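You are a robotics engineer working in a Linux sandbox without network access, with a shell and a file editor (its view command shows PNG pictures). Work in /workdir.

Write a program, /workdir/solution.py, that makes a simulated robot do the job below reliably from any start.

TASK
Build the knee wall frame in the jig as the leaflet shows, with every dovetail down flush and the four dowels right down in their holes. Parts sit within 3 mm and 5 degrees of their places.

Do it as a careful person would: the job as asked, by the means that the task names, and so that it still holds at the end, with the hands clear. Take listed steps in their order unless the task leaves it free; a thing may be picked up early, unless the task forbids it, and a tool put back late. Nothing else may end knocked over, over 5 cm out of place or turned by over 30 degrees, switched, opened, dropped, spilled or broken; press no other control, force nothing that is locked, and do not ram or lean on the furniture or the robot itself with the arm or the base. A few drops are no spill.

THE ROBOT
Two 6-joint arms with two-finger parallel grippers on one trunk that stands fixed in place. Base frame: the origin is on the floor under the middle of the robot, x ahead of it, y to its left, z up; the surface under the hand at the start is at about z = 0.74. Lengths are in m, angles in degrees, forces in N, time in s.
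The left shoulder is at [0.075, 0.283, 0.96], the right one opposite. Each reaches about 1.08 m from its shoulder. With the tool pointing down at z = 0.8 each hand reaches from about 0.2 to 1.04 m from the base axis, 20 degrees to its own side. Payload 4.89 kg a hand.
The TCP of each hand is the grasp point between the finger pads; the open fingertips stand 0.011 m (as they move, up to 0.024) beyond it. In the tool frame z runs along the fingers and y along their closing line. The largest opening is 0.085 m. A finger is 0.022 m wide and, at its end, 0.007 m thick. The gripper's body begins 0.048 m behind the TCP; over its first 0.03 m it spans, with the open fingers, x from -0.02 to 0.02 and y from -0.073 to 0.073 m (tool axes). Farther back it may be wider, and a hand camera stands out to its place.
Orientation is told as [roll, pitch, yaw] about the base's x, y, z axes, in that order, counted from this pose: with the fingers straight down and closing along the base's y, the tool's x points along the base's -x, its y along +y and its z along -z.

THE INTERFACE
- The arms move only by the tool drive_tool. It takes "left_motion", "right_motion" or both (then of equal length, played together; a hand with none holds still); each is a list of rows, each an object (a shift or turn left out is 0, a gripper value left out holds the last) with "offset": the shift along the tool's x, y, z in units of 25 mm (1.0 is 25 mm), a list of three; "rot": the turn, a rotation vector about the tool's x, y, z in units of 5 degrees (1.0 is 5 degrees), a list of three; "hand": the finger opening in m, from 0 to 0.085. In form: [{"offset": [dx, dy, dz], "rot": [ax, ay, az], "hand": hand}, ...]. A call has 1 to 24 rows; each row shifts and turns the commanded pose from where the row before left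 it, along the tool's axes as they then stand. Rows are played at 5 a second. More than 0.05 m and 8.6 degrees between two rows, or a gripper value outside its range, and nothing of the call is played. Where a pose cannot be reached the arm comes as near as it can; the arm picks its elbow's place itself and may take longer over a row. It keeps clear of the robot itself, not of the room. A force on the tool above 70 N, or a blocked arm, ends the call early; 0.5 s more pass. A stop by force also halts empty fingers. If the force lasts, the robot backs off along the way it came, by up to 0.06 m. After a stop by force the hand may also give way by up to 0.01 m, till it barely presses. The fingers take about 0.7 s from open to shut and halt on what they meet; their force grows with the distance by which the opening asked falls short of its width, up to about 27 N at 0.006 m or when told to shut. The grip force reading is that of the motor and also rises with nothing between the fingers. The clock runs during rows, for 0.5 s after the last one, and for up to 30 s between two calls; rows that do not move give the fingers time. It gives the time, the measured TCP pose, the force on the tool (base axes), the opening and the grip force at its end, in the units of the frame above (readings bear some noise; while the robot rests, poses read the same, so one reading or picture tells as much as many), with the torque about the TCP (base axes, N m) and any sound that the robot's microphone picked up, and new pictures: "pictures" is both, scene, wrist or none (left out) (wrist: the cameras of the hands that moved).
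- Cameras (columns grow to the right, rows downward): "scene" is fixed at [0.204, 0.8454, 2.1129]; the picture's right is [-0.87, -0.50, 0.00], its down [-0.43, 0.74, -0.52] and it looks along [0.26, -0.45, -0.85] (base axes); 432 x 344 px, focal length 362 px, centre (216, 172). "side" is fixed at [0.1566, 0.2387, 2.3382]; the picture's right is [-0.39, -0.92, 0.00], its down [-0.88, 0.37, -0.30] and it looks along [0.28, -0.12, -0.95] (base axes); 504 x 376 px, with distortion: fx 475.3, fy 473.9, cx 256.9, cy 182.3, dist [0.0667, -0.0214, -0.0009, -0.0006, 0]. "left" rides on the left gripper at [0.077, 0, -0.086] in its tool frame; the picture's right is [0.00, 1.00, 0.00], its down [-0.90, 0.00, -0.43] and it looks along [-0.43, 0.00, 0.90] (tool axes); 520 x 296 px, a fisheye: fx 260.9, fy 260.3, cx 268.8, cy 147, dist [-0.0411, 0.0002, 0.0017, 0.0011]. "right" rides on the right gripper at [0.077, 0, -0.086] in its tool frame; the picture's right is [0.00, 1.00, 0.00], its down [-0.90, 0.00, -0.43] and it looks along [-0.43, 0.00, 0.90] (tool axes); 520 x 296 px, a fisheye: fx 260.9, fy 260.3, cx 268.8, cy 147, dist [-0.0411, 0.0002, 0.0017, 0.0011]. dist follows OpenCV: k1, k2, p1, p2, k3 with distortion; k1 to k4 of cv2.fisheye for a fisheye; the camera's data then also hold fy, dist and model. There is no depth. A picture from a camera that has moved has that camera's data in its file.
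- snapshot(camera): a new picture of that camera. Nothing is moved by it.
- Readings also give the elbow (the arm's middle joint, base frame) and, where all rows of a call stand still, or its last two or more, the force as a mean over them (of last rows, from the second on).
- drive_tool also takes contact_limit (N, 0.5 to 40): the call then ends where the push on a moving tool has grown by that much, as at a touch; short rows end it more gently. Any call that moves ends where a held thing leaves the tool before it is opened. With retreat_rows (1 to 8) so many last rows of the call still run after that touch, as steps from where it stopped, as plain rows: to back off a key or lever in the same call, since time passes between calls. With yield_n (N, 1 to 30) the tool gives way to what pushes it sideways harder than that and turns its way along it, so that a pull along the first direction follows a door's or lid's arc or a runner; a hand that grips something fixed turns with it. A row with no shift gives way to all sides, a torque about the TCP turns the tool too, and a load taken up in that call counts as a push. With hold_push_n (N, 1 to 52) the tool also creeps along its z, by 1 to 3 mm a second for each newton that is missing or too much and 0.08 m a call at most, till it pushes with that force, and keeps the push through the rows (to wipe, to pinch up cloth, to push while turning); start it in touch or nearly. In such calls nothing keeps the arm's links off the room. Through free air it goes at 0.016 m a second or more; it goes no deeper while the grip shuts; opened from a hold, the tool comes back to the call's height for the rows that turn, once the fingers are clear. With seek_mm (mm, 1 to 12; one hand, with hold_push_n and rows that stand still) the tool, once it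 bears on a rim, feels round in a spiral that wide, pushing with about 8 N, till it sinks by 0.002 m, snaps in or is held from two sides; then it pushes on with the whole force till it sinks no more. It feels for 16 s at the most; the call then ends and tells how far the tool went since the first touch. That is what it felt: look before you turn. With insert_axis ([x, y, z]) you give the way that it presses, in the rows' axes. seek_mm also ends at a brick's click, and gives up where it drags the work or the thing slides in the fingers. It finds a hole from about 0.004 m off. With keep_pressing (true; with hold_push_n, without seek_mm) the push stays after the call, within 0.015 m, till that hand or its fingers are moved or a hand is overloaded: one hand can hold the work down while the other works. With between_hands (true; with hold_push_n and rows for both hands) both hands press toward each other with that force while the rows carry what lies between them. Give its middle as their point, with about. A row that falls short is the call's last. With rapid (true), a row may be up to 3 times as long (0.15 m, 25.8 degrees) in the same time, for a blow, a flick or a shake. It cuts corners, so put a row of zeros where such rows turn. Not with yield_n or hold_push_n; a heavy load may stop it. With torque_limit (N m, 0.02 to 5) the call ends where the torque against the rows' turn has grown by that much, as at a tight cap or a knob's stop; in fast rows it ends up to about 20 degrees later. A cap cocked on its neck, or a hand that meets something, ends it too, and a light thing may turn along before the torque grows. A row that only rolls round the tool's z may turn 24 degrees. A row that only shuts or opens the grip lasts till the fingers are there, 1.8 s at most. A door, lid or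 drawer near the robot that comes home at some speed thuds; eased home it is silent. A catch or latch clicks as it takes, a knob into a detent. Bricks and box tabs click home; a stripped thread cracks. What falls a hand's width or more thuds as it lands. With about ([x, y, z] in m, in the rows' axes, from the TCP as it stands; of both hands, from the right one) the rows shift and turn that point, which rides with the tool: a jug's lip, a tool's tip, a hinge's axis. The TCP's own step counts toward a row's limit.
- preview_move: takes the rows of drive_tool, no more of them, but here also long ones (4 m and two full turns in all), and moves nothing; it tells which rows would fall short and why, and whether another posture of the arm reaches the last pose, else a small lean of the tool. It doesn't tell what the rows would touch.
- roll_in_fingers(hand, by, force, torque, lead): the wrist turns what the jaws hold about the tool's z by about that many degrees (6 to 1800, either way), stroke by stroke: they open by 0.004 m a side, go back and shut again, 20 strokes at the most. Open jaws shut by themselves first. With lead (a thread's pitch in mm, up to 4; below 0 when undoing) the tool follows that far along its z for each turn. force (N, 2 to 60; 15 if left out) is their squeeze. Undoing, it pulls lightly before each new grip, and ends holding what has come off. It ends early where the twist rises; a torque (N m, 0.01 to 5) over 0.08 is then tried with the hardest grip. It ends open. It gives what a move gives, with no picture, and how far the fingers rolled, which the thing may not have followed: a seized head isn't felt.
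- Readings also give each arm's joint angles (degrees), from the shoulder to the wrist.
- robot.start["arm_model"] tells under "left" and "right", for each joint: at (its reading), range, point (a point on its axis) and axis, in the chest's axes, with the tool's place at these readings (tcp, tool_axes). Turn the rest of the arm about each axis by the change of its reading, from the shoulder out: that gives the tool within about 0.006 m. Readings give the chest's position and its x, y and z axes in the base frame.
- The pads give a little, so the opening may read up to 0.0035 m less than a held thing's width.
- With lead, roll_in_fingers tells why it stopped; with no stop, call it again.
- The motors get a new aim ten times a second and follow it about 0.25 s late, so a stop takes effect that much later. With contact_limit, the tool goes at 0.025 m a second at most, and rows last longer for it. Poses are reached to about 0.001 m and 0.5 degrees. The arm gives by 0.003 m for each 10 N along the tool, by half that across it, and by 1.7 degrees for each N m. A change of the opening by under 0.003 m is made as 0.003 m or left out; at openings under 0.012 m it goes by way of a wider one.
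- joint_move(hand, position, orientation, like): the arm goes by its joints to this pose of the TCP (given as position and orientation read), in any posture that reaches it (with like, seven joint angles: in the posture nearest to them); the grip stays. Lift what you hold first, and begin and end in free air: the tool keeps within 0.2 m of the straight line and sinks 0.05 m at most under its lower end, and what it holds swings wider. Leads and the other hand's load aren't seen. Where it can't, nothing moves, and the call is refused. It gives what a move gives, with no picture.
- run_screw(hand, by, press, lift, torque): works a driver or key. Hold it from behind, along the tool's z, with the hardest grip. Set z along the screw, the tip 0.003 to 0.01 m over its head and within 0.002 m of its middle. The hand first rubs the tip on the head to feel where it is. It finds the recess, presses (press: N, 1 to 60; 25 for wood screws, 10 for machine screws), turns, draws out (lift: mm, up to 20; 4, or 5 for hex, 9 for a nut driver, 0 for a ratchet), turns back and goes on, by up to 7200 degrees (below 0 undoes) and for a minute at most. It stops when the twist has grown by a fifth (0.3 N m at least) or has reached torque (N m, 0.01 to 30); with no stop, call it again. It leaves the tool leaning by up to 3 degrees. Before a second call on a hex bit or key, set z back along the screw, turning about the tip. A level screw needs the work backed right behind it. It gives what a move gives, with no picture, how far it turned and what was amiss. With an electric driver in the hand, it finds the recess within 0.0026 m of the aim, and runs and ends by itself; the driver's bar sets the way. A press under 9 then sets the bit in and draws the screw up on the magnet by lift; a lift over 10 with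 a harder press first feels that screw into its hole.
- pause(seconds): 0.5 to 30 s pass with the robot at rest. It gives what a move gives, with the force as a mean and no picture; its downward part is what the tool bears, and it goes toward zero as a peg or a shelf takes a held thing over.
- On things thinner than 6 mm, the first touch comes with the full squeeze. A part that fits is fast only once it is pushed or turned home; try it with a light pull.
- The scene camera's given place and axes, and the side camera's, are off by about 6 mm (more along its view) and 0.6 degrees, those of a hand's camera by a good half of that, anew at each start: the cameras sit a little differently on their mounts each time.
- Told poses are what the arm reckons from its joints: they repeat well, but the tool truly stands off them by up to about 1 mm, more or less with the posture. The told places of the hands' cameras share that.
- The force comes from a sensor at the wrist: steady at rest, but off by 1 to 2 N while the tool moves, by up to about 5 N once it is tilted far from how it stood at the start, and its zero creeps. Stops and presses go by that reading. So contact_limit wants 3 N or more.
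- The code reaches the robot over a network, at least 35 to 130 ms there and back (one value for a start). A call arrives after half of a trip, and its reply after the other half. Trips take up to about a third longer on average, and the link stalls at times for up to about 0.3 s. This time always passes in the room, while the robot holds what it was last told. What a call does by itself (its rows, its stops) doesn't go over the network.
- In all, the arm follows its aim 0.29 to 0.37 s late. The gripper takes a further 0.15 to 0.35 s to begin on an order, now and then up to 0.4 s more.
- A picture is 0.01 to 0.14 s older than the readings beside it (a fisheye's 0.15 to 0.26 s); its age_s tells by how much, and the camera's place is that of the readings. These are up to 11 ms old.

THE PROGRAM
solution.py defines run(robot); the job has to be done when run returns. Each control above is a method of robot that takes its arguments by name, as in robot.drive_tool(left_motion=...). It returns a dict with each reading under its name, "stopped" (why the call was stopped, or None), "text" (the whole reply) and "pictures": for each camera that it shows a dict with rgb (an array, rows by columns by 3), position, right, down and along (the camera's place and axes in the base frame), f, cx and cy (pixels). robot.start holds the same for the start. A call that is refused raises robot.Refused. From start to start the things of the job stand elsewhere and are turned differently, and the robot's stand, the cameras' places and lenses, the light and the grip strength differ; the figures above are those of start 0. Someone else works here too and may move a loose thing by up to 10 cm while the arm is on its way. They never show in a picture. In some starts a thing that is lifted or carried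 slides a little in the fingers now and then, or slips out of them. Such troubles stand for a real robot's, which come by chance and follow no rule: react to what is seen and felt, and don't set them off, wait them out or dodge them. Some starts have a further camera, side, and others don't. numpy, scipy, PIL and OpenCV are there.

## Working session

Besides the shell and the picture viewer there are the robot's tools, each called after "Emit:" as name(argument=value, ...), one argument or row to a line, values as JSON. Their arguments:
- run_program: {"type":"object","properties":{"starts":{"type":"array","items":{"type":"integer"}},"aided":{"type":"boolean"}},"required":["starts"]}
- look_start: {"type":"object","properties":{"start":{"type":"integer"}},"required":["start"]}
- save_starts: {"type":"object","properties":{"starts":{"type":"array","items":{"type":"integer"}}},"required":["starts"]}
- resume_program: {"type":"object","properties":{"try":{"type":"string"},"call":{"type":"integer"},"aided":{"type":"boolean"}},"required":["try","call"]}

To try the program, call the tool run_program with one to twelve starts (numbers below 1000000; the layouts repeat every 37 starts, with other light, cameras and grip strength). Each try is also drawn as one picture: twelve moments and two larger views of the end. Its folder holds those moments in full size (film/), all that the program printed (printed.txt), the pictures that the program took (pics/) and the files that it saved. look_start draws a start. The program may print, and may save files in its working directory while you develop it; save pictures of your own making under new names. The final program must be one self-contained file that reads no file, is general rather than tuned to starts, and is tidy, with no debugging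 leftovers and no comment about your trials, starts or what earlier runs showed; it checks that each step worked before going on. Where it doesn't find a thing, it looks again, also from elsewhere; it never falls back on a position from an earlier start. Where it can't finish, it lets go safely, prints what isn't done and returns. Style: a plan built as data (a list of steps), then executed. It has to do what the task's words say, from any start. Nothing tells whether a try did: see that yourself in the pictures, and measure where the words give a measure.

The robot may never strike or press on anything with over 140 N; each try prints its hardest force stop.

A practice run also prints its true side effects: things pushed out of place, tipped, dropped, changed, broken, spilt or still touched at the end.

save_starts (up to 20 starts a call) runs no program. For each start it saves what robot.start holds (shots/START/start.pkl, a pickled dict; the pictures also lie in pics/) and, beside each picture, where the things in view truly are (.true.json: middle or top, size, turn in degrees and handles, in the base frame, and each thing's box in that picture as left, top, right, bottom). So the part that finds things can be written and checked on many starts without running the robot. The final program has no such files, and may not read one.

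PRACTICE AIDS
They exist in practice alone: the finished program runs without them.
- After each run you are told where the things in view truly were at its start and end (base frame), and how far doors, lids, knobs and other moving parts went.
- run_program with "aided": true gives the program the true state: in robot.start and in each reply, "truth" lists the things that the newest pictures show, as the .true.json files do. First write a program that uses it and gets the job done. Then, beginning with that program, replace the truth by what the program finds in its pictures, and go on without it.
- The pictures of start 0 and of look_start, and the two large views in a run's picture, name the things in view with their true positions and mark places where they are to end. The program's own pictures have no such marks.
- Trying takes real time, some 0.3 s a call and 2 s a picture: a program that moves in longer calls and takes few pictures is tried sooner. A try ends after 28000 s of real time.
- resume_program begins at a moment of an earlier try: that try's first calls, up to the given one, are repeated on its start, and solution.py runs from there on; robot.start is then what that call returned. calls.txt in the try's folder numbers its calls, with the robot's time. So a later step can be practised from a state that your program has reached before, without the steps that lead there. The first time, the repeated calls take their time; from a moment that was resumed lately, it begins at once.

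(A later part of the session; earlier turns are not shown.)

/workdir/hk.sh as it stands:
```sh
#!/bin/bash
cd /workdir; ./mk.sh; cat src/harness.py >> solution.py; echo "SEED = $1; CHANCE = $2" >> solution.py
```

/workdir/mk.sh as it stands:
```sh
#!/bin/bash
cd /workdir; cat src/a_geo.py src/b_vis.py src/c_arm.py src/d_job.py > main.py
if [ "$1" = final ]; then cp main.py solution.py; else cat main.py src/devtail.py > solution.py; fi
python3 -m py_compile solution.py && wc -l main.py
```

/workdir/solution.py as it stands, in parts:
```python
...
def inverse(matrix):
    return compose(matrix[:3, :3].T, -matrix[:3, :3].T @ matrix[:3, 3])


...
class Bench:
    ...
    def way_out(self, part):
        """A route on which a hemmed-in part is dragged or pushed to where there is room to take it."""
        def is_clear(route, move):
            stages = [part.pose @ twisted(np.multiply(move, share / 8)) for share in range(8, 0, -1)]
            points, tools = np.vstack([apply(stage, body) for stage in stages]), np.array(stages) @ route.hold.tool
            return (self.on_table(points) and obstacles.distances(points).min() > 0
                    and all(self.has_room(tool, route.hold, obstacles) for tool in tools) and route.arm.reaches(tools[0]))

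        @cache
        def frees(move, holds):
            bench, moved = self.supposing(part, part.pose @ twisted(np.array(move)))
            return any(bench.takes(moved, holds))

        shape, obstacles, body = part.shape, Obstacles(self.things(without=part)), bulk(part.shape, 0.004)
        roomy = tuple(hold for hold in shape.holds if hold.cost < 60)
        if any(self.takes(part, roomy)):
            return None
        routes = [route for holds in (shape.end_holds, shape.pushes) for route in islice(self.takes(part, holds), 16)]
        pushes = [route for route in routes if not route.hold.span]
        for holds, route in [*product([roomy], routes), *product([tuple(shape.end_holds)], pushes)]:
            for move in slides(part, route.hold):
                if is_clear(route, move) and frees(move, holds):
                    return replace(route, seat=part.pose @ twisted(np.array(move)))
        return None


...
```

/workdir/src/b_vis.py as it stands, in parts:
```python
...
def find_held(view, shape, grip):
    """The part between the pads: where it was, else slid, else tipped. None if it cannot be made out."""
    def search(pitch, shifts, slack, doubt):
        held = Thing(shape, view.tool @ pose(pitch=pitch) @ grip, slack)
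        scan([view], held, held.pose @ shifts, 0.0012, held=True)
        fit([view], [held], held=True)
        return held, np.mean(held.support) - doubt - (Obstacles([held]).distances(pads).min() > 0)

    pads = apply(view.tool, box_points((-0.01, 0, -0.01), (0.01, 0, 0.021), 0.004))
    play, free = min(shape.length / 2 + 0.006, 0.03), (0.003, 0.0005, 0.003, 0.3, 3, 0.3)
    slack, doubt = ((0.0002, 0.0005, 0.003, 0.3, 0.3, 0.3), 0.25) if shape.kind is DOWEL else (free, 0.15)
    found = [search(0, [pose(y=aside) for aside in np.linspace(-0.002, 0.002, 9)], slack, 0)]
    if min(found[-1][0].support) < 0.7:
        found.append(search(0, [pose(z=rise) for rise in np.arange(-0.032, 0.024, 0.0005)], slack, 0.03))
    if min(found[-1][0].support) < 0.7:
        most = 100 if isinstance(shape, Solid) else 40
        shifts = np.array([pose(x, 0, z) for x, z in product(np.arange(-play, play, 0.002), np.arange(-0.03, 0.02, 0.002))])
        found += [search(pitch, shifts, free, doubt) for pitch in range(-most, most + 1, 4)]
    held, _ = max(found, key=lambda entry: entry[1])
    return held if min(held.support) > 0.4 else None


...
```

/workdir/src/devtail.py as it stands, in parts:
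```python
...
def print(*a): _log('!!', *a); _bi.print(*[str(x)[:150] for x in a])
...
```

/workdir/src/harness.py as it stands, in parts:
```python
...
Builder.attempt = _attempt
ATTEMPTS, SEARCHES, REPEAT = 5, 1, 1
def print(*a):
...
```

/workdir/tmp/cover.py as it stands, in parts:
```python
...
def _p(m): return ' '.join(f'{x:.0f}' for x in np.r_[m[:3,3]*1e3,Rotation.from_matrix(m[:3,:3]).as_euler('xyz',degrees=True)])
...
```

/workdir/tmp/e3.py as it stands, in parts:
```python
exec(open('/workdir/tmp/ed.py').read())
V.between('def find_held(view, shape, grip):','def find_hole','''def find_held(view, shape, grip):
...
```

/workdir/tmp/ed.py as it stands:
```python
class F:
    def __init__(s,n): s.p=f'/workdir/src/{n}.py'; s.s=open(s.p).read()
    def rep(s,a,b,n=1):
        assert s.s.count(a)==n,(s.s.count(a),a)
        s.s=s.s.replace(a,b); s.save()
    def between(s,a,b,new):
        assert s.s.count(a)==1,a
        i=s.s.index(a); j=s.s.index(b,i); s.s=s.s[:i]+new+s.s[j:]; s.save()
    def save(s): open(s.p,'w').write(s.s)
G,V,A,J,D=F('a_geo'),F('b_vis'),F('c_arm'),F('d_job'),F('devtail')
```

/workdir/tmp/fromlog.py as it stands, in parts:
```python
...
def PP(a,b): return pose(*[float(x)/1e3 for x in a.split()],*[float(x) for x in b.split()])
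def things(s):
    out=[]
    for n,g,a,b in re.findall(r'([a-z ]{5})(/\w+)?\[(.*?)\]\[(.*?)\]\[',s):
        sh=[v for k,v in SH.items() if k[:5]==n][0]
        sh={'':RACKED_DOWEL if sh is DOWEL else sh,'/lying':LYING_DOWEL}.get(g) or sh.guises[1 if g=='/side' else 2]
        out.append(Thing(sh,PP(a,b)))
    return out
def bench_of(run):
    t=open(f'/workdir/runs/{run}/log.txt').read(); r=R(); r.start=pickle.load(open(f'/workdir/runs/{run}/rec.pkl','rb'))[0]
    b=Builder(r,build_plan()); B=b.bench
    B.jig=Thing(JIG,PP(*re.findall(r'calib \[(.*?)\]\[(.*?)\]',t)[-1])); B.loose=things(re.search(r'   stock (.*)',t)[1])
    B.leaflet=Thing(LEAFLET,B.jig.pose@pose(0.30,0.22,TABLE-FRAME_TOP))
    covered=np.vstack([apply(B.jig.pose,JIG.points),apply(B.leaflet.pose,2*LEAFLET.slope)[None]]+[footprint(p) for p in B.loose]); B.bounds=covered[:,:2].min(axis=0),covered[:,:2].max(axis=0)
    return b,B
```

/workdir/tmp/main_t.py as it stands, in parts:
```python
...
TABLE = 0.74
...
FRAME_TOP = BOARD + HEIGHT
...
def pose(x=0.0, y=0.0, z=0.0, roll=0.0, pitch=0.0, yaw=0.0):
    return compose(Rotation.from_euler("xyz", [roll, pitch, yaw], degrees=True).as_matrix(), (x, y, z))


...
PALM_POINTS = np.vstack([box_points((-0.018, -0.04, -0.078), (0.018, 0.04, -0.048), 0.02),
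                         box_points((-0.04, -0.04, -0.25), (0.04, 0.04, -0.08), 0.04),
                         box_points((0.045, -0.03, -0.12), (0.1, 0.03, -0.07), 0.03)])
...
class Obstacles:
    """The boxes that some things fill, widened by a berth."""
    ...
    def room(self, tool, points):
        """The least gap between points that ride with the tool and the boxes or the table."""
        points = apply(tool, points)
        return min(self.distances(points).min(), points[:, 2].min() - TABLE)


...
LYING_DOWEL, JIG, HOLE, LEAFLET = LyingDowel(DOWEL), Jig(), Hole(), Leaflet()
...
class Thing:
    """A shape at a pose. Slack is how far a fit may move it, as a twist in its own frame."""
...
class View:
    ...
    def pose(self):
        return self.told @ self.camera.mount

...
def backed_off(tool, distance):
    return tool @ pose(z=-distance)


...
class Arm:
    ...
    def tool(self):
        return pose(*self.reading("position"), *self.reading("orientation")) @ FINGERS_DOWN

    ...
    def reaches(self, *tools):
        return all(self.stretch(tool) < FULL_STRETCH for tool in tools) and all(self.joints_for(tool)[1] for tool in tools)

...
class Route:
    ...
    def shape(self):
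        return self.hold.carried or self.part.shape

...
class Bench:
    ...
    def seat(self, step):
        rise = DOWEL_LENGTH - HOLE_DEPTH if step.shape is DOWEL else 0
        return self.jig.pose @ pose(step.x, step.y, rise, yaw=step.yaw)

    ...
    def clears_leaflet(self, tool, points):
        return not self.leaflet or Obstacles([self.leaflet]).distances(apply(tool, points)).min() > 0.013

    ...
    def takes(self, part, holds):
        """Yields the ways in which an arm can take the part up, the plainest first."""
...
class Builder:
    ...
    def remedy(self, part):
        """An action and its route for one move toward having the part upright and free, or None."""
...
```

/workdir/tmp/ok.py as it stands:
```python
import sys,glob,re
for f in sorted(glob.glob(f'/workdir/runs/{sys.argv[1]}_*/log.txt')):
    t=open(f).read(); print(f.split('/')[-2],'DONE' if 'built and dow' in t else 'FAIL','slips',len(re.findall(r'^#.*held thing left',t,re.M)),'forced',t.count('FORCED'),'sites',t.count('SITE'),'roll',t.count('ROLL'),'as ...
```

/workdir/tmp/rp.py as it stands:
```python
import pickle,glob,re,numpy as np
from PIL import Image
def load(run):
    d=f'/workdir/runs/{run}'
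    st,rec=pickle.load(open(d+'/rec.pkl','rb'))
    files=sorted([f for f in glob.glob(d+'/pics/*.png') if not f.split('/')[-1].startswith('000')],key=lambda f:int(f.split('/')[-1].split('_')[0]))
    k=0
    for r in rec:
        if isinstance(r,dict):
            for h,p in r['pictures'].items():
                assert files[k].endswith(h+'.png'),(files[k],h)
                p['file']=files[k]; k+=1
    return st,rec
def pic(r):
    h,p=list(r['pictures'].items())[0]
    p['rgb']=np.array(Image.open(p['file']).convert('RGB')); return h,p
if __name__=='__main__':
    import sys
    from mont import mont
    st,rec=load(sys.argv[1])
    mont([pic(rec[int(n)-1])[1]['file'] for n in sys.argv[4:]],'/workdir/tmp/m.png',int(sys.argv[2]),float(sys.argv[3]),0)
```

```bash
cd /workdir; sed -i 's/0.3, 0.3, 0.3), 0.25)/0.3, 0.3, 0.3), 0.2)/' src/b_vis.py; ./mk.sh; grep -B16 -A16 "did not go right down" runs/025_start154/log.txt | cut -c1-200; python3 tmp/ok.py 025
```

```text
2024 main.py
   fit  nogging moved [-0.08 -0.81 0.00 0.00 -0.00 0.05] sup [1.00 0.99] [1095.2 -267.2 803.0][-0.0 -0.0 44.0] 
#187 r t414 n6 [1061.9 -299.3 832.1] [-0.2 50.1 -136.1] F[0.6 -1.3 1.2] T[-0.05 0.17 0.18] g43.7  
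#188 r t416 n10 [1087.1 -275.7 803.3] [0.2 50.0 -136.1] F[1.3 -1.1 1.2] T[-0.06 0.24 0.23] g43.7 {'contact_limit': 8} 
#189 r t418 n2 [1087.1 -275.7 803.5] [0.3 50.0 -136.1] F[1.5 -1.5 1.3] T[0.00 0.22 0.28] g38.0  
#190 pic right [('dovet', [1.096, -0.267, 0.772], 44.0, 0)]
   held Solid moved [-0.5 -0.6 -2.6 -0.0 -2.5 0.1] sup [0.86 0.84] [1095.6 -268.4 800.4][-0.2 -2.5 43.8] tool [4.8 0.6 10.5][-179.9 -47.5 -0.2]
#191 r t421 n5 [1086.9 -275.6 833.2] [0.2 50.0 -136.1] F[1.3 -1.1 0.4] T[-0.07 0.25 0.21] g38.0  
#192 r t422 n5 [1087.0 -276.3 904.7] [0.2 50.0 -136.1] F[1.1 -1.1 0.5] T[-0.07 0.24 0.20] g38.0  
#193 r t428 n24 [735.9 -243.1 904.8] [0.3 48.9 -41.3] F[0.7 0.0 0.0] T[-0.09 -0.09 0.15] g38.0  
#194 r t432 n19 [675.3 -198.4 903.7] [0.1 47.7 90.0] F[-0.3 -0.5 -1.2] T[0.07 0.04 -0.03] g38.0  
#195 pic right [('jamb ', [0.676, -0.151, 0.784], -180.0, 0), ('dovet', [0.676, -0.209, 0.87], -90.0, 2)]
   held Solid moved [-0.2 0.1 0.4 0.0 -0.3 0.1] sup [0.86 0.99] [674.9 -209.5 900.4][-0.0 -0.5 -89.9] tool [5.0 0.5 10.1][-179.7 -47.2 -0.4]
#196 r t434 n2 [675.0 -199.3 890.1] [-0.3 47.2 89.6] F[-0.6 -0.3 -1.0] T[0.07 0.04 0.01] g38.0  
#197 r t437 n24 [674.9 -199.9 876.1] [-0.3 47.2 89.6] F[-0.5 -0.6 -1.0] T[0.09 0.04 -0.01] g38.0 {'contact_limit': 11} stopped in row 8 (right hand): the force on the tool changed by as much as was as
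#198 pic right [('jamb ', [0.676, -0.151, 0.784], -180.0, 0), ('dovet', [0.675, -0.208, 0.844], -90.0, 8)]
   held Timber moved [1.1 -0.1 0.9 -0.0 5.8 0.2] sup [0.94 0.99] [674.2 -211.9 873.8][0.2 5.8 -89.8] tool [6.4 0.7 10.4][-179.6 -53.0 -0.6]
!! Setback: the nogging did not go right down.
#199 r t438 n2 [674.9 -200.0 876.2] [-0.3 47.2 89.6] F[-0.4 -0.7 -1.0] T[0.10 0.06 -0.03] g38.0  
== nogging at (+0.000, -0.161) in the jig
#200 r t440 n5 [675.3 -199.5 906.5] [-0.3 47.2 89.6] F[-0.6 -0.6 -1.0] T[0.10 0.03 -0.02] g38.0  
#201 r t441 n2 [674.9 -200.6 907.2] [-0.3 47.2 89.6] F[-0.4 -0.7 -1.3] T[0.07 0.06 -0.04] g38.0  
#202 r t442 n2 [675.2 -199.3 901.5] [-0.3 53.0 90.0] F[-0.6 -0.6 -0.9] T[0.10 0.05 0.01] g38.0  
#203 pic right [('jamb ', [0.676, -0.151, 0.784], -180.0, 0), ('dovet', [0.676, -0.211, 0.87], -89.0, 2)]
   held Solid moved [-0.0 0.2 -0.2 0.0 0.2 0.2] sup [0.88 0.97] [674.9 -211.4 900.0][0.2 0.4 -89.4] tool [6.2 0.4 10.5][-179.5 -53.3 -0.6]
#204 r t444 n2 [674.6 -200.1 888.3] [0.2 53.3 89.9] F[-0.6 -0.5 -0.8] T[0.10 0.05 0.02] g38.0  
#205 r t450 n24 [674.9 -198.9 819.7] [0.1 53.4 89.9] F[0.6 -0.3 0.2] T[0.07 0.08 -0.01] g38.0 {'contact_limit': 11} 
#206 r t451 n3 [674.9 -198.6 815.0] [0.1 53.8 89.9] F[1.7 -1.5 4.7] T[-0.16 0.08 -0.04] g38.0 {'contact_limit': 11} 
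#207 pic right [('jamb ', [0.675, -0.151, 0.784], -180.0, 0), ('dovet', [0.675, -0.21, 0.784], -90.0, 1)]
   held Timber moved [-0.3 0.1 0.5 0.1 -1.9 0.1] sup [0.96 0.91] [674.3 -210.4 814.2][-0.0 -2.4 -90.0] tool [6.4 0.6 10.0][-179.7 -51.4 -0.3]
#208 r t454 n2 [675.0 -198.5 814.9] [0.1 53.9 89.9] F[-0.3 -0.7 0.1] T[0.11 0.09 -0.02] g43.2  
#209 r t456 n9 [673.9 -86.5 896.5] [0.2 53.2 90.1] F[-0.3 -0.6 -0.1] T[0.08 0.08 -0.03] g43.2  
#210 pic right 
   fit  nogging moved [-1.70 -0.44 -0.62 -0.00 0.59 0.04] sup [1.00 0.91] [674.6 -210.1 814.4][-0.0 0.6 -90.0] 
025_start147 DONE slips 1 forced 0 sites 3 roll 0 aside 1 slide 0 ['cpu 38']
025_start148 DONE slips 0 forced 0 sites 0 roll 0 aside 0 slide 0 ['cpu 29']
025_start149 DONE slips 0 forced 0 sites 0 roll 0 aside 0 slide 0 ['cpu 31']
025_start150 DONE slips 0 forced 0 sites 1 roll 0 aside 0 slide 0 ['cpu 30']
025_start151 DONE slips 0 forced 0 sites 0 roll 0 aside 0 slide 0 ['cpu 38']
025_start152 DONE slips 0 forced 0 sites 1 roll 0 aside 0 slide 0 ['cpu 28']
025_start153 DONE slips 2 forced 0 sites 2 roll 0 aside 0 slide 0 ['cpu 44']
025_start154 DONE slips 2 forced 0 sites 1 roll 0 aside 0 slide 0 ['cpu 44']
025_start155 DONE slips 0 forced 0 sites 1 roll 0 aside 0 slide 0 ['cpu 29']
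025_start156 DONE slips 2 forced 0 sites 5 roll 1 aside 2 slide 0 ['cpu 76']
025_start157 DONE slips 0 forced 0 sites 0 roll 0 aside 0 slide 0 ['cpu 27']
025_start158 DONE slips 2 forced 0 sites 4 roll 1 aside 1 slide 0 ['cpu 59']
```

```bash
cd /workdir/tmp; cat > z4.py <<'E'
import sys
exec(open('/workdir/tmp/fromlog.py').read())
b,B=bench_of('023_start141'); B.leaflet.pose=B.jig.pose@pose(0.30,0.225,TABLE-FRAME_TOP)
B.placed=[Thing(st.shape,B.seat(st)) for st in b.todo[:15]]; del b.todo[:15]
p=Thing(LYING_DOWEL,PP('862.5 59.9 752','0 0 87.3')); B.loose=[p]; O=Obstacles(B.things(without=p))
T=list(B.takes(p,p.shape.pushes)); print([(round(t.cost),round(t.hold.tool[0,3]*1e3)) for t in T])
R_=sorted(((min(O.room(backed_off(p.pose@h.tool,k),h.points) for k in (0,.02,.05)),h) for h in p.shape.pushes if h.tool[0,3]<0),key=lambda x:-x[0])[:6]
for r,h in R_: print(round(r*1e3,1),h.cost,h.opening,_p(h.tool),B.clears_leaflet(p.pose@h.tool,PALM_POINTS),[a.reaches(p.pose@h.tool) for a in b.arms])
E
python3 z4.py
```

```text
[(12, 48), (17, 48), (20, 48), (25, 48), (28, 48), (28, 48), (28, 48), (29, 96), (30, 56), (30, 48), (34, 96), (35, 48), (35, 56), (37, 92), (37, 96), (41, 96), (42, 92), (42, 96), (45, 91), (46, 96), (47, 8), (50, 91), (52, 8), (55, -52), (56, -52)]
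2.0 25.0 0.085 -49 -52 4 180 0 -0 False [False, False]
2.0 25.0 0.085 -48 -52 4 180 0 180 True [False, False]
1.3 35.0 0.085 -52 -52 3 180 -20 -0 True [True, False]
1.3 35.0 0.085 -52 -52 3 -180 20 -180 True [True, False]
1.0 17.0 0.085 -49 -52 -0 180 0 -0 False [False, False]
1.0 17.0 0.085 -48 -52 -0 180 0 180 True [False, False]
```

```bash
cd /workdir; cat > tmp/e4.py <<'E'
exec(open('/workdir/tmp/ed.py').read())
J.rep('''        routes = [route for holds in (shape.end_holds, shape.pushes) for route in islice(self.takes(part, holds), 16)]
''','''        routes = [route for holds, end in product((shape.end_holds, shape.pushes), (1, -1))
                  for route in islice(self.takes(part, [hold for hold in holds if end * hold.tool[0, 3] > 0]), 10)]
''')
E
python3 tmp/e4.py; ./mk.sh; cd tmp; cat >> z4.py <<'E'
r=B.way_out(p); print(r and (r.arm.name,_p(r.hold.tool),_p(inverse(B.jig.pose)@r.seat)))
E
time python3 z4.py | tail -1; (timeout 3000 python3 cover.py 0 timber > covt0.txt 2>&1 &) ; (timeout 3000 python3 cover.py 1 timber > covt1.txt 2>&1 &); cd ..; ./hk.sh 11 "{None:0.15, PLATE:0.25, DOWEL:0.5}"; sed -i 's/^ATTEMPTS, SEARCHES, REPEAT = 5, 1, 1/ATTEMPTS, SEARCHES, REPEAT = 8, 1, 1/' src/harness.py solution.py
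```

```text
2025 main.py
None
2025 main.py
real	0m14.712s
user	0m14.831s
sys	0m0.076s
```

Emit:
run_program(
  starts=[159,160,161,162,163,164,165,166,167,168],
  aided=true,
)

```text
start 159: the program ran to its end; ended at 1172 s after 524 calls; force stops 0; side effects: none; picture: runs/026_start159/film.png
truly, at the start (base frame, m): wall plate middle [0.57, 0.318, 0.772], turned 179.0 degrees; wall plate middle [0.512, -0.308, 0.772], turned -2.0 degrees; end stud middle [0.48, 0.47, 0.772], turned 0.0 degrees; end stud middle [0.449, -0.376, 0.772], turned -2.0 degrees; jamb stud middle [0.515, 0.409, 0.772], turned -2.0 degrees; jamb stud middle [0.518, -0.473, 0.772], turned 0.0 degrees; hatch rail middle [0.376, 0.584, 0.772], turned 36.0 degrees; hatch rail middle [0.633, -0.58, 0.772], turned 23.0 degrees; dovetailed nogging middle [0.583, 0.564, 0.771], turned 176.0 degrees; dovetailed nogging middle [0.735, -0.41, 0.771], turned -8.0 degrees; jack stud middle [0.751, 0.465, 0.771], turned -113.0 degrees; jack stud middle [0.387, -0.565, 0.771], turned 144.0 degrees; locating dowel middle [0.795, -0.063, 0.777], turned -90.0 degrees; locating dowel middle [0.795, -0.108, 0.777], turned -90.0 degrees; locating dowel middle [0.795, -0.153, 0.777], turned -90.0 degrees; locating dowel middle [0.795, -0.198, 0.777], turned -90.0 degrees
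truly, at the end (base frame, m): wall plate middle [0.706, 0.0, 0.784], turned 90.0 degrees; wall plate middle [0.344, 0.0, 0.784], turned -90.0 degrees; end stud middle [0.524, 0.221, 0.784], turned 0.0 degrees; end stud middle [0.525, -0.221, 0.784], turned 180.0 degrees; jamb stud middle [0.525, 0.101, 0.784], turned 0.0 degrees; jamb stud middle [0.525, -0.101, 0.784], turned 180.0 degrees; hatch rail middle [0.437, 0.0, 0.784], turned -90.0 degrees; hatch rail middle [0.613, -0.001, 0.784], turned 90.0 degrees; dovetailed nogging middle [0.525, 0.161, 0.783], turned -90.0 degrees; dovetailed nogging middle [0.525, -0.162, 0.783], turned 90.0 degrees; jack stud middle [0.659, 0.0, 0.783], turned 180.0 degrees; jack stud middle [0.391, 0.0, 0.783], turned -180.0 degrees; locating dowel middle [0.336, 0.161, 0.807], turned -91.0 degrees; locating dowel middle [0.714, 0.161, 0.807], turned -90.0 degrees; locating dowel middle [0.714, -0.161, 0.807], turned -90.0 degrees; locating dowel middle [0.336, -0.161, 0.807], turned -90.0 degrees
The frame is built and dowelled.

start 160: the program ran to its end; ended at 1168 s after 518 calls; force stops 0; side effects: none; picture: runs/026_start160/film.png
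truly, at the start (base frame, m): wall plate middle [0.587, 0.367, 0.772], turned 174.0 degrees; wall plate middle [0.598, -0.28, 0.772], turned -3.0 degrees; end stud middle [0.541, 0.513, 0.772], turned 0.0 degrees; end stud middle [0.535, -0.354, 0.772], turned 0.0 degrees; jamb stud middle [0.575, 0.455, 0.772], turned 1.0 degrees; jamb stud middle [0.545, -0.42, 0.772], turned -178.0 degrees; hatch rail middle [0.421, 0.628, 0.772], turned 140.0 degrees; hatch rail middle [0.642, -0.556, 0.772], turned -22.0 degrees; dovetailed nogging middle [0.832, 0.561, 0.771], turned 113.0 degrees; dovetailed nogging middle [0.825, -0.386, 0.771], turned 158.0 degrees; jack stud middle [0.717, 0.63, 0.771], turned -73.0 degrees; jack stud middle [0.492, -0.546, 0.771], turned 78.0 degrees; locating dowel middle [0.845, -0.013, 0.777], turned -90.0 degrees; locating dowel middle [0.845, -0.058, 0.777], turned -90.0 degrees; locating dowel middle [0.845, -0.103, 0.777], turned -90.0 degrees; locating dowel middle [0.845, -0.148, 0.777], turned -90.0 degrees
truly, at the end (base frame, m): wall plate middle [0.756, 0.049, 0.784], turned 90.0 degrees; wall plate middle [0.394, 0.051, 0.784], turned -90.0 degrees; end stud middle [0.575, 0.271, 0.784], turned 0.0 degrees; end stud middle [0.576, -0.171, 0.784], turned 180.0 degrees; jamb stud middle [0.575, 0.151, 0.784], turned 0.0 degrees; jamb stud middle [0.574, -0.051, 0.784], turned 180.0 degrees; hatch rail middle [0.663, 0.05, 0.784], turned 90.0 degrees; hatch rail middle [0.487, 0.05, 0.784], turned -90.0 degrees; dovetailed nogging middle [0.575, 0.21, 0.783], turned -90.0 degrees; dovetailed nogging middle [0.575, -0.111, 0.783], turned -89.0 degrees; jack stud middle [0.71, 0.05, 0.783], turned 0.0 degrees; jack stud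 middle [0.44, 0.05, 0.783], turned 0.0 degrees; locating dowel middle [0.764, 0.21, 0.807], turned -90.0 degrees; locating dowel middle [0.765, -0.112, 0.807], turned -145.0 degrees; locating dowel middle [0.386, -0.11, 0.807], turned -70.0 degrees; locating dowel middle [0.386, 0.212, 0.807], turned 115.0 degrees
The frame is built and dowelled.

start 161: the program ran to its end; ended at 1236 s after 549 calls; force stops 0; side effects: none; picture: runs/026_start161/film.png
truly, at the start (base frame, m): wall plate middle [0.65, 0.323, 0.772], turned -179.0 degrees; wall plate middle [0.685, -0.335, 0.772], turned 2.0 degrees; end stud middle [0.668, 0.475, 0.772], turned -172.0 degrees; end stud middle [0.58, -0.397, 0.772], turned 0.0 degrees; jamb stud middle [0.58, 0.397, 0.772], turned 0.0 degrees; jamb stud middle [0.615, -0.624, 0.772], turned 5.0 degrees; hatch rail middle [0.516, 0.624, 0.772], turned -180.0 degrees; hatch rail middle [0.743, -0.525, 0.772], turned 12.0 degrees; dovetailed nogging middle [0.685, 0.574, 0.771], turned -8.0 degrees; dovetailed nogging middle [0.905, -0.449, 0.771], turned 4.0 degrees; jack stud middle [0.932, 0.569, 0.771], turned 49.0 degrees; jack stud middle [0.522, -0.508, 0.771], turned -155.0 degrees; locating dowel middle [0.895, -0.063, 0.777], turned -90.0 degrees; locating dowel middle [0.895, -0.108, 0.777], turned -90.0 degrees; locating dowel middle [0.895, -0.153, 0.777], turned -90.0 degrees; locating dowel middle [0.895, -0.198, 0.777], turned -90.0 degrees
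truly, at the end (base frame, m): wall plate middle [0.444, -0.001, 0.784], turned -90.0 degrees; wall plate middle [0.806, 0.0, 0.784], turned 90.0 degrees; end stud middle [0.625, -0.221, 0.784], turned -180.0 degrees; end stud middle [0.624, 0.221, 0.784], turned 0.0 degrees; jamb stud middle [0.625, 0.101, 0.784], turned 0.0 degrees; jamb stud middle [0.625, -0.101, 0.784], turned -180.0 degrees; hatch rail middle [0.537, 0.0, 0.784], turned -90.0 degrees; hatch rail middle [0.713, 0.0, 0.784], turned 90.0 degrees; dovetailed nogging middle [0.625, 0.161, 0.783], turned -90.0 degrees; dovetailed nogging middle [0.625, -0.161, 0.783], turned -90.0 degrees; jack stud middle [0.759, 0.0, 0.783], turned 0.0 degrees; jack stud middle [0.49, 0.0, 0.783], turned -180.0 degrees; locating dowel middle [0.436, 0.161, 0.807], turned -37.0 degrees; locating dowel middle [0.814, 0.162, 0.807], turned -67.0 degrees; locating dowel middle [0.814, -0.16, 0.807], turned -121.0 degrees; locating dowel middle [0.435, -0.162, 0.807], turned -90.0 degrees
The frame is built and dowelled.

start 162: the program ran to its end; ended at 1401 s after 628 calls; force stops 0; side effects: none; picture: runs/026_start162/film.png
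truly, at the start (base frame, m): wall plate middle [0.656, 0.407, 0.772], turned -2.0 degrees; wall plate middle [0.631, -0.192, 0.772], turned -1.0 degrees; end stud middle [0.592, 0.575, 0.772], turned 1.0 degrees; end stud middle [0.573, -0.273, 0.772], turned -6.0 degrees; jamb stud middle [0.625, 0.492, 0.772], turned -3.0 degrees; jamb stud middle [0.688, -0.362, 0.772], turned 3.0 degrees; hatch rail middle [0.5, 0.643, 0.772], turned 0.0 degrees; hatch rail middle [0.783, -0.467, 0.772], turned 155.0 degrees; dovetailed nogging middle [0.588, 0.715, 0.771], turned -15.0 degrees; dovetailed nogging middle [1.028, -0.164, 0.771], turned 131.0 degrees; jack stud middle [0.768, 0.673, 0.771], turned -109.0 degrees; jack stud middle [0.5, -0.499, 0.771], turned 138.0 degrees; locating dowel middle [0.895, 0.037, 0.777], turned -90.0 degrees; locating dowel middle [0.895, -0.008, 0.777], turned -90.0 degrees; locating dowel middle [0.895, -0.053, 0.777], turned -90.0 degrees; locating dowel middle [0.895, -0.098, 0.777], turned -90.0 degrees
truly, at the end (base frame, m): wall plate middle [0.806, 0.099, 0.784], turned 90.0 degrees; wall plate middle [0.444, 0.099, 0.784], turned -90.0 degrees; end stud middle [0.624, 0.321, 0.784], turned 0.0 degrees; end stud middle [0.625, -0.122, 0.784], turned -180.0 degrees; jamb stud middle [0.625, 0.201, 0.784], turned 0.0 degrees; jamb stud middle [0.625, -0.001, 0.784], turned 180.0 degrees; hatch rail middle [0.537, 0.1, 0.784], turned -90.0 degrees; hatch rail middle [0.713, 0.1, 0.784], turned 90.0 degrees; dovetailed nogging middle [0.625, 0.26, 0.783], turned -90.0 degrees; dovetailed nogging middle [0.625, -0.061, 0.783], turned 90.0 degrees; jack stud middle [0.759, 0.1, 0.783], turned -180.0 degrees; jack stud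 middle [0.491, 0.1, 0.783], turned 180.0 degrees; locating dowel middle [0.436, 0.26, 0.807], turned 123.0 degrees; locating dowel middle [0.814, 0.261, 0.807], turned -70.0 degrees; locating dowel middle [0.814, -0.062, 0.807], turned -90.0 degrees; locating dowel middle [0.436, -0.062, 0.807], turned -90.0 degrees
The frame is built and dowelled.

start 163: the program ran to its end; ended at 974 s after 440 calls; force stops 0; side effects: none; picture: runs/026_start163/film.png
truly, at the start (base frame, m): wall plate middle [0.663, 0.304, 0.772], turned -179.0 degrees; wall plate middle [0.67, -0.328, 0.772], turned -1.0 degrees; end stud middle [0.608, 0.476, 0.772], turned 4.0 degrees; end stud middle [0.629, -0.395, 0.772], turned 1.0 degrees; jamb stud middle [0.615, 0.372, 0.772], turned -3.0 degrees; jamb stud middle [0.682, -0.472, 0.772], turned 4.0 degrees; hatch rail middle [0.553, 0.583, 0.772], turned 167.0 degrees; hatch rail middle [0.587, -0.622, 0.772], turned -178.0 degrees; dovetailed nogging middle [0.868, 0.596, 0.771], turned 171.0 degrees; dovetailed nogging middle [0.96, -0.445, 0.771], turned -145.0 degrees; jack stud middle [0.969, 0.482, 0.771], turned 85.0 degrees; jack stud middle [0.535, -0.55, 0.771], turned 18.0 degrees; locating dowel middle [0.945, -0.063, 0.777], turned -90.0 degrees; locating dowel middle [0.945, -0.198, 0.777], turned -90.0 degrees
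truly, at the end (base frame, m): wall plate middle [0.494, 0.0, 0.784], turned -90.0 degrees; wall plate middle [0.856, 0.0, 0.784], turned 90.0 degrees; end stud middle [0.674, 0.221, 0.784], turned 0.0 degrees; end stud middle [0.676, -0.221, 0.784], turned 180.0 degrees; jamb stud middle [0.675, 0.101, 0.784], turned 0.0 degrees; jamb stud middle [0.675, -0.101, 0.784], turned 180.0 degrees; hatch rail middle [0.763, 0.0, 0.784], turned 90.0 degrees; hatch rail middle [0.587, 0.0, 0.784], turned -90.0 degrees; dovetailed nogging middle [0.675, 0.161, 0.783], turned -90.0 degrees; dovetailed nogging middle [0.676, -0.161, 0.783], turned -90.0 degrees; jack stud middle [0.809, 0.0, 0.783], turned 0.0 degrees; jack stud middle [0.541, 0.0, 0.783], turned 0.0 degrees; locating dowel middle [0.962, 0.015, 0.746], turned 6.0 degrees; locating dowel middle [0.864, 0.161, 0.807], turned -70.0 degrees; locating dowel middle [0.864, -0.161, 0.807], turned -120.0 degrees; locating dowel middle [0.486, -0.161, 0.807], turned -90.0 degrees
Setback: there is no way to take the dowel from where it lies.
GAVE UP dowel at (-0.189, +0.161) in the jig

start 164: the program ran to its end; ended at 1575 s after 706 calls; force stops 0; side effects: none; picture: runs/026_start164/film.png
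truly, at the start (base frame, m): wall plate middle [0.539, 0.338, 0.772], turned -179.0 degrees; wall plate middle [0.549, -0.32, 0.772], turned -3.0 degrees; end stud middle [0.469, 0.476, 0.772], turned -2.0 degrees; end stud middle [0.47, -0.394, 0.772], turned -2.0 degrees; jamb stud middle [0.475, 0.394, 0.772], turned 0.0 degrees; jamb stud middle [0.443, -0.459, 0.772], turned -2.0 degrees; hatch rail middle [0.41, 0.578, 0.772], turned -156.0 degrees; hatch rail middle [0.644, -0.605, 0.772], turned -6.0 degrees; dovetailed nogging middle [0.694, 0.585, 0.771], turned 49.0 degrees; dovetailed nogging middle [0.936, -0.32, 0.771], turned 68.0 degrees; jack stud middle [0.731, 0.449, 0.771], turned -156.0 degrees; jack stud middle [0.368, -0.548, 0.771], turned -14.0 degrees; locating dowel middle [0.795, -0.063, 0.777], turned -90.0 degrees; locating dowel middle [0.795, -0.108, 0.777], turned -90.0 degrees; locating dowel middle [0.795, -0.153, 0.777], turned -90.0 degrees; locating dowel middle [0.795, -0.198, 0.777], turned -90.0 degrees
truly, at the end (base frame, m): wall plate middle [0.344, 0.0, 0.784], turned -90.0 degrees; wall plate middle [0.706, 0.001, 0.784], turned 90.0 degrees; end stud middle [0.524, 0.221, 0.784], turned 0.0 degrees; end stud middle [0.525, -0.221, 0.784], turned -180.0 degrees; jamb stud middle [0.525, 0.101, 0.784], turned 0.0 degrees; jamb stud middle [0.525, -0.101, 0.784], turned -180.0 degrees; hatch rail middle [0.436, 0.0, 0.784], turned -90.0 degrees; hatch rail middle [0.613, 0.0, 0.784], turned 90.0 degrees; dovetailed nogging middle [0.525, 0.161, 0.783], turned -90.0 degrees; dovetailed nogging middle [0.525, -0.16, 0.783], turned -90.0 degrees; jack stud middle [0.659, 0.001, 0.783], turned 0.0 degrees; jack stud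 middle [0.39, 0.0, 0.783], turned 0.0 degrees; locating dowel middle [0.713, 0.162, 0.807], turned -89.0 degrees; locating dowel middle [0.336, 0.16, 0.807], turned -175.0 degrees; locating dowel middle [0.715, -0.16, 0.807], turned -90.0 degrees; locating dowel middle [0.335, -0.162, 0.807], turned -90.0 degrees
Setback: the dowel is no longer where it was.
The frame is built and dowelled.

start 165: the program ran to its end; ended at 1713 s after 778 calls; force stops 0; side effects: none; picture: runs/026_start165/film.png
truly, at the start (base frame, m): wall plate middle [0.565, 0.445, 0.772], turned -179.0 degrees; wall plate middle [0.588, -0.156, 0.772], turned 4.0 degrees; end stud middle [0.507, 0.625, 0.772], turned 2.0 degrees; end stud middle [0.558, -0.259, 0.772], turned 0.0 degrees; jamb stud middle [0.503, 0.535, 0.772], turned 6.0 degrees; jamb stud middle [0.51, -0.315, 0.772], turned -1.0 degrees; hatch rail middle [0.46, 0.745, 0.772], turned 10.0 degrees; hatch rail middle [0.614, -0.38, 0.772], turned 4.0 degrees; dovetailed nogging middle [0.812, 0.71, 0.771], turned 40.0 degrees; dovetailed nogging middle [0.803, -0.311, 0.771], turned 105.0 degrees; jack stud middle [0.682, 0.771, 0.771], turned 33.0 degrees; jack stud middle [0.556, -0.469, 0.771], turned -135.0 degrees; locating dowel middle [0.845, 0.087, 0.777], turned -90.0 degrees; locating dowel middle [0.845, 0.042, 0.777], turned -90.0 degrees; locating dowel middle [0.845, -0.003, 0.777], turned -90.0 degrees; locating dowel middle [0.845, -0.048, 0.777], turned -90.0 degrees
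truly, at the end (base frame, m): wall plate middle [0.756, 0.15, 0.784], turned 90.0 degrees; wall plate middle [0.394, 0.15, 0.784], turned -90.0 degrees; end stud middle [0.575, 0.371, 0.784], turned 0.0 degrees; end stud middle [0.575, -0.071, 0.784], turned -180.0 degrees; jamb stud middle [0.575, 0.251, 0.784], turned 0.0 degrees; jamb stud middle [0.574, 0.049, 0.784], turned -180.0 degrees; hatch rail middle [0.487, 0.15, 0.784], turned -90.0 degrees; hatch rail middle [0.663, 0.15, 0.784], turned 90.0 degrees; dovetailed nogging middle [0.575, 0.312, 0.783], turned -90.0 degrees; dovetailed nogging middle [0.575, -0.011, 0.783], turned 90.0 degrees; jack stud middle [0.71, 0.15, 0.783], turned 0.0 degrees; jack stud middle [0.44, 0.15, 0.783], turned -180.0 degrees; locating dowel middle [0.386, 0.311, 0.807], turned -171.0 degrees; locating dowel middle [0.764, -0.011, 0.807], turned -89.0 degrees; locating dowel middle [0.764, 0.312, 0.807], turned -71.0 degrees; locating dowel middle [0.386, -0.011, 0.807], turned -58.0 degrees
Setback: the left arm was stopped: stopped in row 14 (left hand): the held thing left the tool; the commanded 
Setback: the right arm was stopped: stopped in row 9 (right hand): the held thing left the tool; the commanded
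Setback: the left arm was stopped: stopped in row 11 (left hand): the held thing left the tool; the commanded 
The frame is built and dowelled.

start 166: the program ran to its end; ended at 1142 s after 523 calls; force stops 0; side effects: none; picture: runs/026_start166/film.png
truly, at the start (base frame, m): wall plate middle [0.658, 0.462, 0.772], turned 175.0 degrees; wall plate middle [0.644, -0.15, 0.772], turned -2.0 degrees; end stud middle [0.562, 0.647, 0.772], turned -4.0 degrees; end stud middle [0.582, -0.228, 0.772], turned 1.0 degrees; jamb stud middle [0.579, 0.541, 0.772], turned 0.0 degrees; jamb stud middle [0.61, -0.304, 0.772], turned 1.0 degrees; hatch rail middle [0.519, 0.766, 0.772], turned 4.0 degrees; hatch rail middle [0.928, -0.293, 0.772], turned -128.0 degrees; dovetailed nogging middle [0.684, 0.749, 0.771], turned 56.0 degrees; dovetailed nogging middle [0.74, -0.404, 0.771], turned -15.0 degrees; jack stud middle [0.835, 0.572, 0.771], turned -167.0 degrees; jack stud middle [0.579, -0.405, 0.771], turned -79.0 degrees; locating dowel middle [0.895, 0.087, 0.777], turned -90.0 degrees; locating dowel middle [0.895, 0.042, 0.777], turned -90.0 degrees; locating dowel middle [0.895, -0.003, 0.777], turned -90.0 degrees; locating dowel middle [0.895, -0.048, 0.777], turned -90.0 degrees
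truly, at the end (base frame, m): wall plate middle [0.806, 0.15, 0.784], turned 90.0 degrees; wall plate middle [0.444, 0.15, 0.784], turned -90.0 degrees; end stud middle [0.625, 0.371, 0.784], turned 0.0 degrees; end stud middle [0.625, -0.071, 0.784], turned -180.0 degrees; jamb stud middle [0.625, 0.251, 0.784], turned 0.0 degrees; jamb stud middle [0.625, 0.049, 0.784], turned -180.0 degrees; hatch rail middle [0.713, 0.15, 0.784], turned 90.0 degrees; hatch rail middle [0.537, 0.149, 0.784], turned -90.0 degrees; dovetailed nogging middle [0.625, 0.311, 0.783], turned -90.0 degrees; dovetailed nogging middle [0.625, -0.011, 0.783], turned -90.0 degrees; jack stud middle [0.76, 0.15, 0.783], turned -180.0 degrees; jack stud middle [0.49, 0.15, 0.783], turned 0.0 degrees; locating dowel middle [0.435, 0.311, 0.807], turned 30.0 degrees; locating dowel middle [0.814, -0.011, 0.807], turned -90.0 degrees; locating dowel middle [0.813, 0.311, 0.807], turned -70.0 degrees; locating dowel middle [0.436, -0.012, 0.807], turned -90.0 degrees
The frame is built and dowelled.

start 167: the program ran to its end; ended at 1371 s after 597 calls; force stops 0; side effects: none; picture: runs/026_start167/film.png
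truly, at the start (base frame, m): wall plate middle [0.687, 0.313, 0.772], turned 175.0 degrees; wall plate middle [0.704, -0.311, 0.772], turned -5.0 degrees; end stud middle [0.651, 0.476, 0.772], turned 4.0 degrees; end stud middle [0.685, -0.41, 0.772], turned -1.0 degrees; jamb stud middle [0.609, 0.396, 0.772], turned -2.0 degrees; jamb stud middle [0.642, -0.468, 0.772], turned 0.0 degrees; hatch rail middle [0.568, 0.609, 0.772], turned 148.0 degrees; hatch rail middle [0.792, -0.582, 0.772], turned -2.0 degrees; dovetailed nogging middle [0.774, 0.6, 0.771], turned 34.0 degrees; dovetailed nogging middle [0.972, -0.461, 0.771], turned -150.0 degrees; jack stud middle [0.9, 0.428, 0.771], turned -13.0 degrees; jack stud middle [0.576, -0.558, 0.771], turned 176.0 degrees; locating dowel middle [0.945, -0.063, 0.777], turned -90.0 degrees; locating dowel middle [0.945, -0.108, 0.777], turned -90.0 degrees; locating dowel middle [0.945, -0.153, 0.777], turned -90.0 degrees; locating dowel middle [0.945, -0.198, 0.777], turned -90.0 degrees
truly, at the end (base frame, m): wall plate middle [0.494, -0.001, 0.784], turned -90.0 degrees; wall plate middle [0.856, 0.0, 0.784], turned 90.0 degrees; end stud middle [0.675, 0.221, 0.784], turned 0.0 degrees; end stud middle [0.675, -0.221, 0.784], turned -180.0 degrees; jamb stud middle [0.675, 0.101, 0.784], turned 0.0 degrees; jamb stud middle [0.676, -0.101, 0.784], turned -180.0 degrees; hatch rail middle [0.764, 0.0, 0.784], turned 90.0 degrees; hatch rail middle [0.588, 0.0, 0.784], turned -90.0 degrees; dovetailed nogging middle [0.676, 0.16, 0.783], turned 90.0 degrees; dovetailed nogging middle [0.675, -0.162, 0.783], turned 90.0 degrees; jack stud middle [0.81, 0.0, 0.783], turned 0.0 degrees; jack stud middle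 [0.541, -0.001, 0.783], turned -180.0 degrees; locating dowel middle [0.864, 0.161, 0.807], turned -90.0 degrees; locating dowel middle [0.486, 0.16, 0.807], turned -18.0 degrees; locating dowel middle [0.865, -0.16, 0.807], turned -90.0 degrees; locating dowel middle [0.486, -0.161, 0.807], turned -79.0 degrees
Setback: the right arm was stopped: stopped in row 5 (right hand): the held thing left the tool; the commanded
Setback: the right arm was stopped: stopped in row 5 (right hand): the held thing left the tool; the commanded
The frame is built and dowelled.

start 168: the program ran to its end; ended at 1225 s after 573 calls; force stops 0; side effects: none; picture: runs/026_start168/film.png
truly, at the start (base frame, m): wall plate middle [0.56, 0.311, 0.772], turned -179.0 degrees; wall plate middle [0.558, -0.317, 0.772], turned -4.0 degrees; end stud middle [0.516, 0.469, 0.772], turned -1.0 degrees; end stud middle [0.543, -0.402, 0.772], turned -2.0 degrees; jamb stud middle [0.536, 0.403, 0.772], turned 2.0 degrees; jamb stud middle [0.476, -0.471, 0.772], turned 1.0 degrees; hatch rail middle [0.491, 0.565, 0.772], turned 154.0 degrees; hatch rail middle [0.485, -0.598, 0.772], turned -4.0 degrees; dovetailed nogging middle [0.77, 0.584, 0.771], turned 143.0 degrees; dovetailed nogging middle [0.869, -0.323, 0.771], turned 105.0 degrees; jack stud middle [0.79, 0.403, 0.771], turned -41.0 degrees; jack stud middle [0.751, -0.525, 0.771], turned 37.0 degrees; locating dowel middle [0.845, -0.063, 0.777], turned -90.0 degrees; locating dowel middle [0.845, -0.108, 0.777], turned -90.0 degrees; locating dowel middle [0.845, -0.153, 0.777], turned -90.0 degrees; locating dowel middle [0.845, -0.198, 0.777], turned -90.0 degrees
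truly, at the end (base frame, m): wall plate middle [0.756, 0.001, 0.784], turned 90.0 degrees; wall plate middle [0.394, -0.001, 0.784], turned -90.0 degrees; end stud middle [0.575, 0.221, 0.784], turned 0.0 degrees; end stud middle [0.574, -0.221, 0.784], turned -180.0 degrees; jamb stud middle [0.575, 0.101, 0.784], turned 0.0 degrees; jamb stud middle [0.575, -0.101, 0.784], turned -180.0 degrees; hatch rail middle [0.663, 0.0, 0.784], turned 90.0 degrees; hatch rail middle [0.487, 0.0, 0.784], turned -90.0 degrees; dovetailed nogging middle [0.575, 0.162, 0.783], turned -90.0 degrees; dovetailed nogging middle [0.575, -0.161, 0.783], turned 90.0 degrees; jack stud middle [0.71, 0.0, 0.783], turned 1.0 degrees; jack stud middle [0.44, 0.0, 0.783], turned 0.0 degrees; locating dowel middle [0.386, 0.16, 0.807], turned -70.0 degrees; locating dowel middle [0.764, 0.162, 0.807], turned -70.0 degrees; locating dowel middle [0.765, -0.16, 0.807], turned -90.0 degrees; locating dowel middle [0.385, -0.162, 0.807], turned -90.0 degrees
The frame is built and dowelled.
```

```bash
cd /workdir; python3 tmp/ok.py 026; tail -12 runs/026_start163/log.txt | cut -c1-200; grep -h "found" runs/026_start163/log.txt | tail -2 | cut -c1-200; cd tmp; wc -l covt0.txt covt1.txt; pgrep -f cover.py | wc -l; grep -c FLOOR covt0.txt covt1.txt; grep FAIL covt0.txt covt1.txt | sed 's/ |.*FAIL/ -> /' | cut -c1-120
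```

```text
026_start159 DONE slips 0 forced 2 sites 6 roll 2 aside 2 slide 0 ['cpu 92']
026_start160 DONE slips 0 forced 5 sites 6 roll 0 aside 0 slide 1 ['cpu 61']
026_start161 DONE slips 0 forced 5 sites 7 roll 1 aside 1 slide 0 ['cpu 85']
026_start162 DONE slips 0 forced 5 sites 10 roll 2 aside 3 slide 0 ['cpu 101']
026_start163 FAIL slips 0 forced 3 sites 4 roll 0 aside 0 slide 0 ['cpu 73']
026_start164 DONE slips 0 forced 6 sites 13 roll 4 aside 1 slide 2 ['cpu 104']
026_start165 DONE slips 3 forced 5 sites 15 roll 4 aside 4 slide 0 ['cpu 128']
026_start166 DONE slips 0 forced 5 sites 6 roll 0 aside 1 slide 0 ['cpu 62']
026_start167 DONE slips 2 forced 3 sites 9 roll 1 aside 2 slide 0 ['cpu 125']
026_start168 DONE slips 0 forced 5 sites 8 roll 1 aside 2 slide 0 ['cpu 77']
#435 pic left [('wall ', [0.856, 0.0, 0.784], 90.0, 0), ('hatch', [0.763, 0.0, 0.784], 90.0, 0), ('jack ', [0.809, 0.0, 0.783], 0.0, 0)]
#436 l t962 n8 [810.6 -25.2 959.8] [-0.1 -0.1 100.1] F[-0.3 0.2 -0.3] T[-0.03 -0.05 0.03] g84.7  
#437 pic left [('wall ', [0.856, 0.0, 0.784], 90.0, 0), ('hatch', [0.763, 0.0, 0.784], 90.0, 0), ('jack ', [0.809, 0.0, 0.783], 0.0, 0)]
#438 l t965 n8 [797.8 -6.6 959.6] [-0.3 0.0 149.9] F[0.0 -0.4 -0.7] T[0.05 -0.01 0.03] g84.7  
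#439 pic left [('wall ', [0.856, 0.0, 0.784], 90.0, 0), ('hatch', [0.763, 0.0, 0.784], 90.0, 0), ('jack ', [0.809, 0.0, 0.783], 0.0, 0)]
   found dowel/lying[963.8 14.2 752.0][0.0 -0.0 96.2][1.00 1.00] unknown [] missing []
   truth {('locating d', (0.962, 0.015, 0.746), 6.0, 90), ('leaflet', (1.076, 0.209, 0.873), -93.0, 0)}
!! Setback: there is no way to take the dowel from where it lies.
!! GAVE UP
#440 l t974 n21 [347.3 618.0 1099.4] [-0.2 -0.2 0.3] F[-0.1 0.1 -0.7] T[-0.03 -0.03 0.03] g84.7  
!! Not done: dowel at (-0.189, +0.161) in the jig.
cpu 73
   found dowel/lying[963.6 14.0 752.0][0.0 -0.0 96.5][1.00 1.00] unknown [] missing []
   found dowel/lying[963.8 14.2 752.0][0.0 -0.0 96.2][1.00 1.00] unknown [] missing []
  456 covt0.txt
  432 covt1.txt
  888 total
0
covt0.txt:1
covt1.txt:0
covt0.txt:22 s0 k11 jack /end -263 -447 -34 -10 90 -156 ->  jack /end -263 -447 -34 -10 90 -156 | 0s
covt0.txt:109 s6 k6 noggi 253 -175 13 30 -0 90 ->  noggi 253 -175 13 30 -0 90 | 0s
covt0.txt:224 s14 k0 wall /side 55 332 -37 0 0 0 ->  wall /side 55 332 -37 0 0 0 | 141s
covt0.txt:373 s22 k10 jack /end 125 123 -25 -90 47 179 ->  jack /end 125 123 -25 -90 47 179 | 1s
covt1.txt:150 s9 k11 jack /side -111 -158 -14 2 38 1 ->  jack /side -111 -158 -14 2 38 1 | 1s
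covt1.txt:151 s9 k11 jack /end -265 -470 -34 0 -90 0 ->  jack /end -265 -470 -34 0 -90 0 | 0s
covt1.txt:213 s13 k10 jack /end 271 427 -38 -90 45 158 ->  jack /end 271 427 -38 -90 45 158 | 0s
covt1.txt:245 s15 k10 jack /end 270 236 -34 0 90 22 ->  jack /end 270 236 -34 0 90 22 | 0s
covt1.txt:308 s19 k10 jack  280 416 -11 0 45 -11 ->  jack  280 416 -11 0 45 -11 | 0s
covt1.txt:437 s27 k10 jack /end 326 636 -34 0 -90 -114 ->  jack /end 326 636 -34 0 -90 -114 | 0s
covt1.txt:564 s35 k10 jack /end 290 414 -34 -0 -90 92 ->  jack /end 290 414 -34 -0 -90 92 | 2s
```

```bash
cd /workdir/tmp; cat > z5.py <<'E'
import sys
exec(open('/workdir/tmp/fromlog.py').read())
b,B=bench_of('026_start163'); L=pose(0.979,0.214,TABLE,yaw=-3)
B.placed=[Thing(st.shape,B.seat(st)) for st in b.todo[:15]]; del b.todo[:15]
p=Thing(LYING_DOWEL,PP('963.7 14.1 752','0 0 96.3')); B.loose=[p]
for back in (0,0.005,0.01,0.015):
    B.leaflet.pose=L@pose(back); O=Obstacles(B.things(without=p))
    print(back,[len(list(islice(B.takes(p,h),30))) for h in (p.shape.slanted_holds,p.shape.holds,p.shape.pushes)],(r:=b.remedy(p)) and r[0].__name__)
B.leaflet.pose=L; O=Obstacles(B.things(without=p))
R_=sorted(((O.room(p.pose@h.tool,h.points),h) for h in p.shape.holds if any(a.reaches(p.pose@h.tool) for a in b.arms)),key=lambda x:-x[0])[:6]
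for r,h in R_: print(round(r*1e3,1),h.cost,h.span,h.opening,_p(h.tool),B.clears_leaflet(p.pose@h.tool,PALM_POINTS),[a.reaches(p.pose@h.tool) for a in b.arms])
E
time python3 z5.py; python3 rp.py 026_start163 2 2 431 433
```

```text
0 [0, 0, 0] None
0.005 [0, 0, 0] None
0.01 [0, 0, 0] None
0.015 [0, 0, 0] None
-3.4 54.0 0.065 0.081 0 0 10 -180 -30 -90 False [True, True]
-3.4 84.0 0.065 0.07200000000000001 0 0 10 -180 -30 -90 False [True, True]
-4.8 61.5 0.065 0.081 0 4 10 -180 -45 -90 True [True, True]
-4.8 91.5 0.065 0.07200000000000001 0 4 10 -180 -45 -90 True [True, True]
-5.0 103.6 0.012 0.07810511776651528 -14 3 16 180 -30 -60 False [True, False]
-5.0 133.6 0.012 0.06910511776651529 -14 3 16 180 -30 -60 False [True, False]
real	0m13.264s
user	0m11.876s
sys	0m0.348s
```

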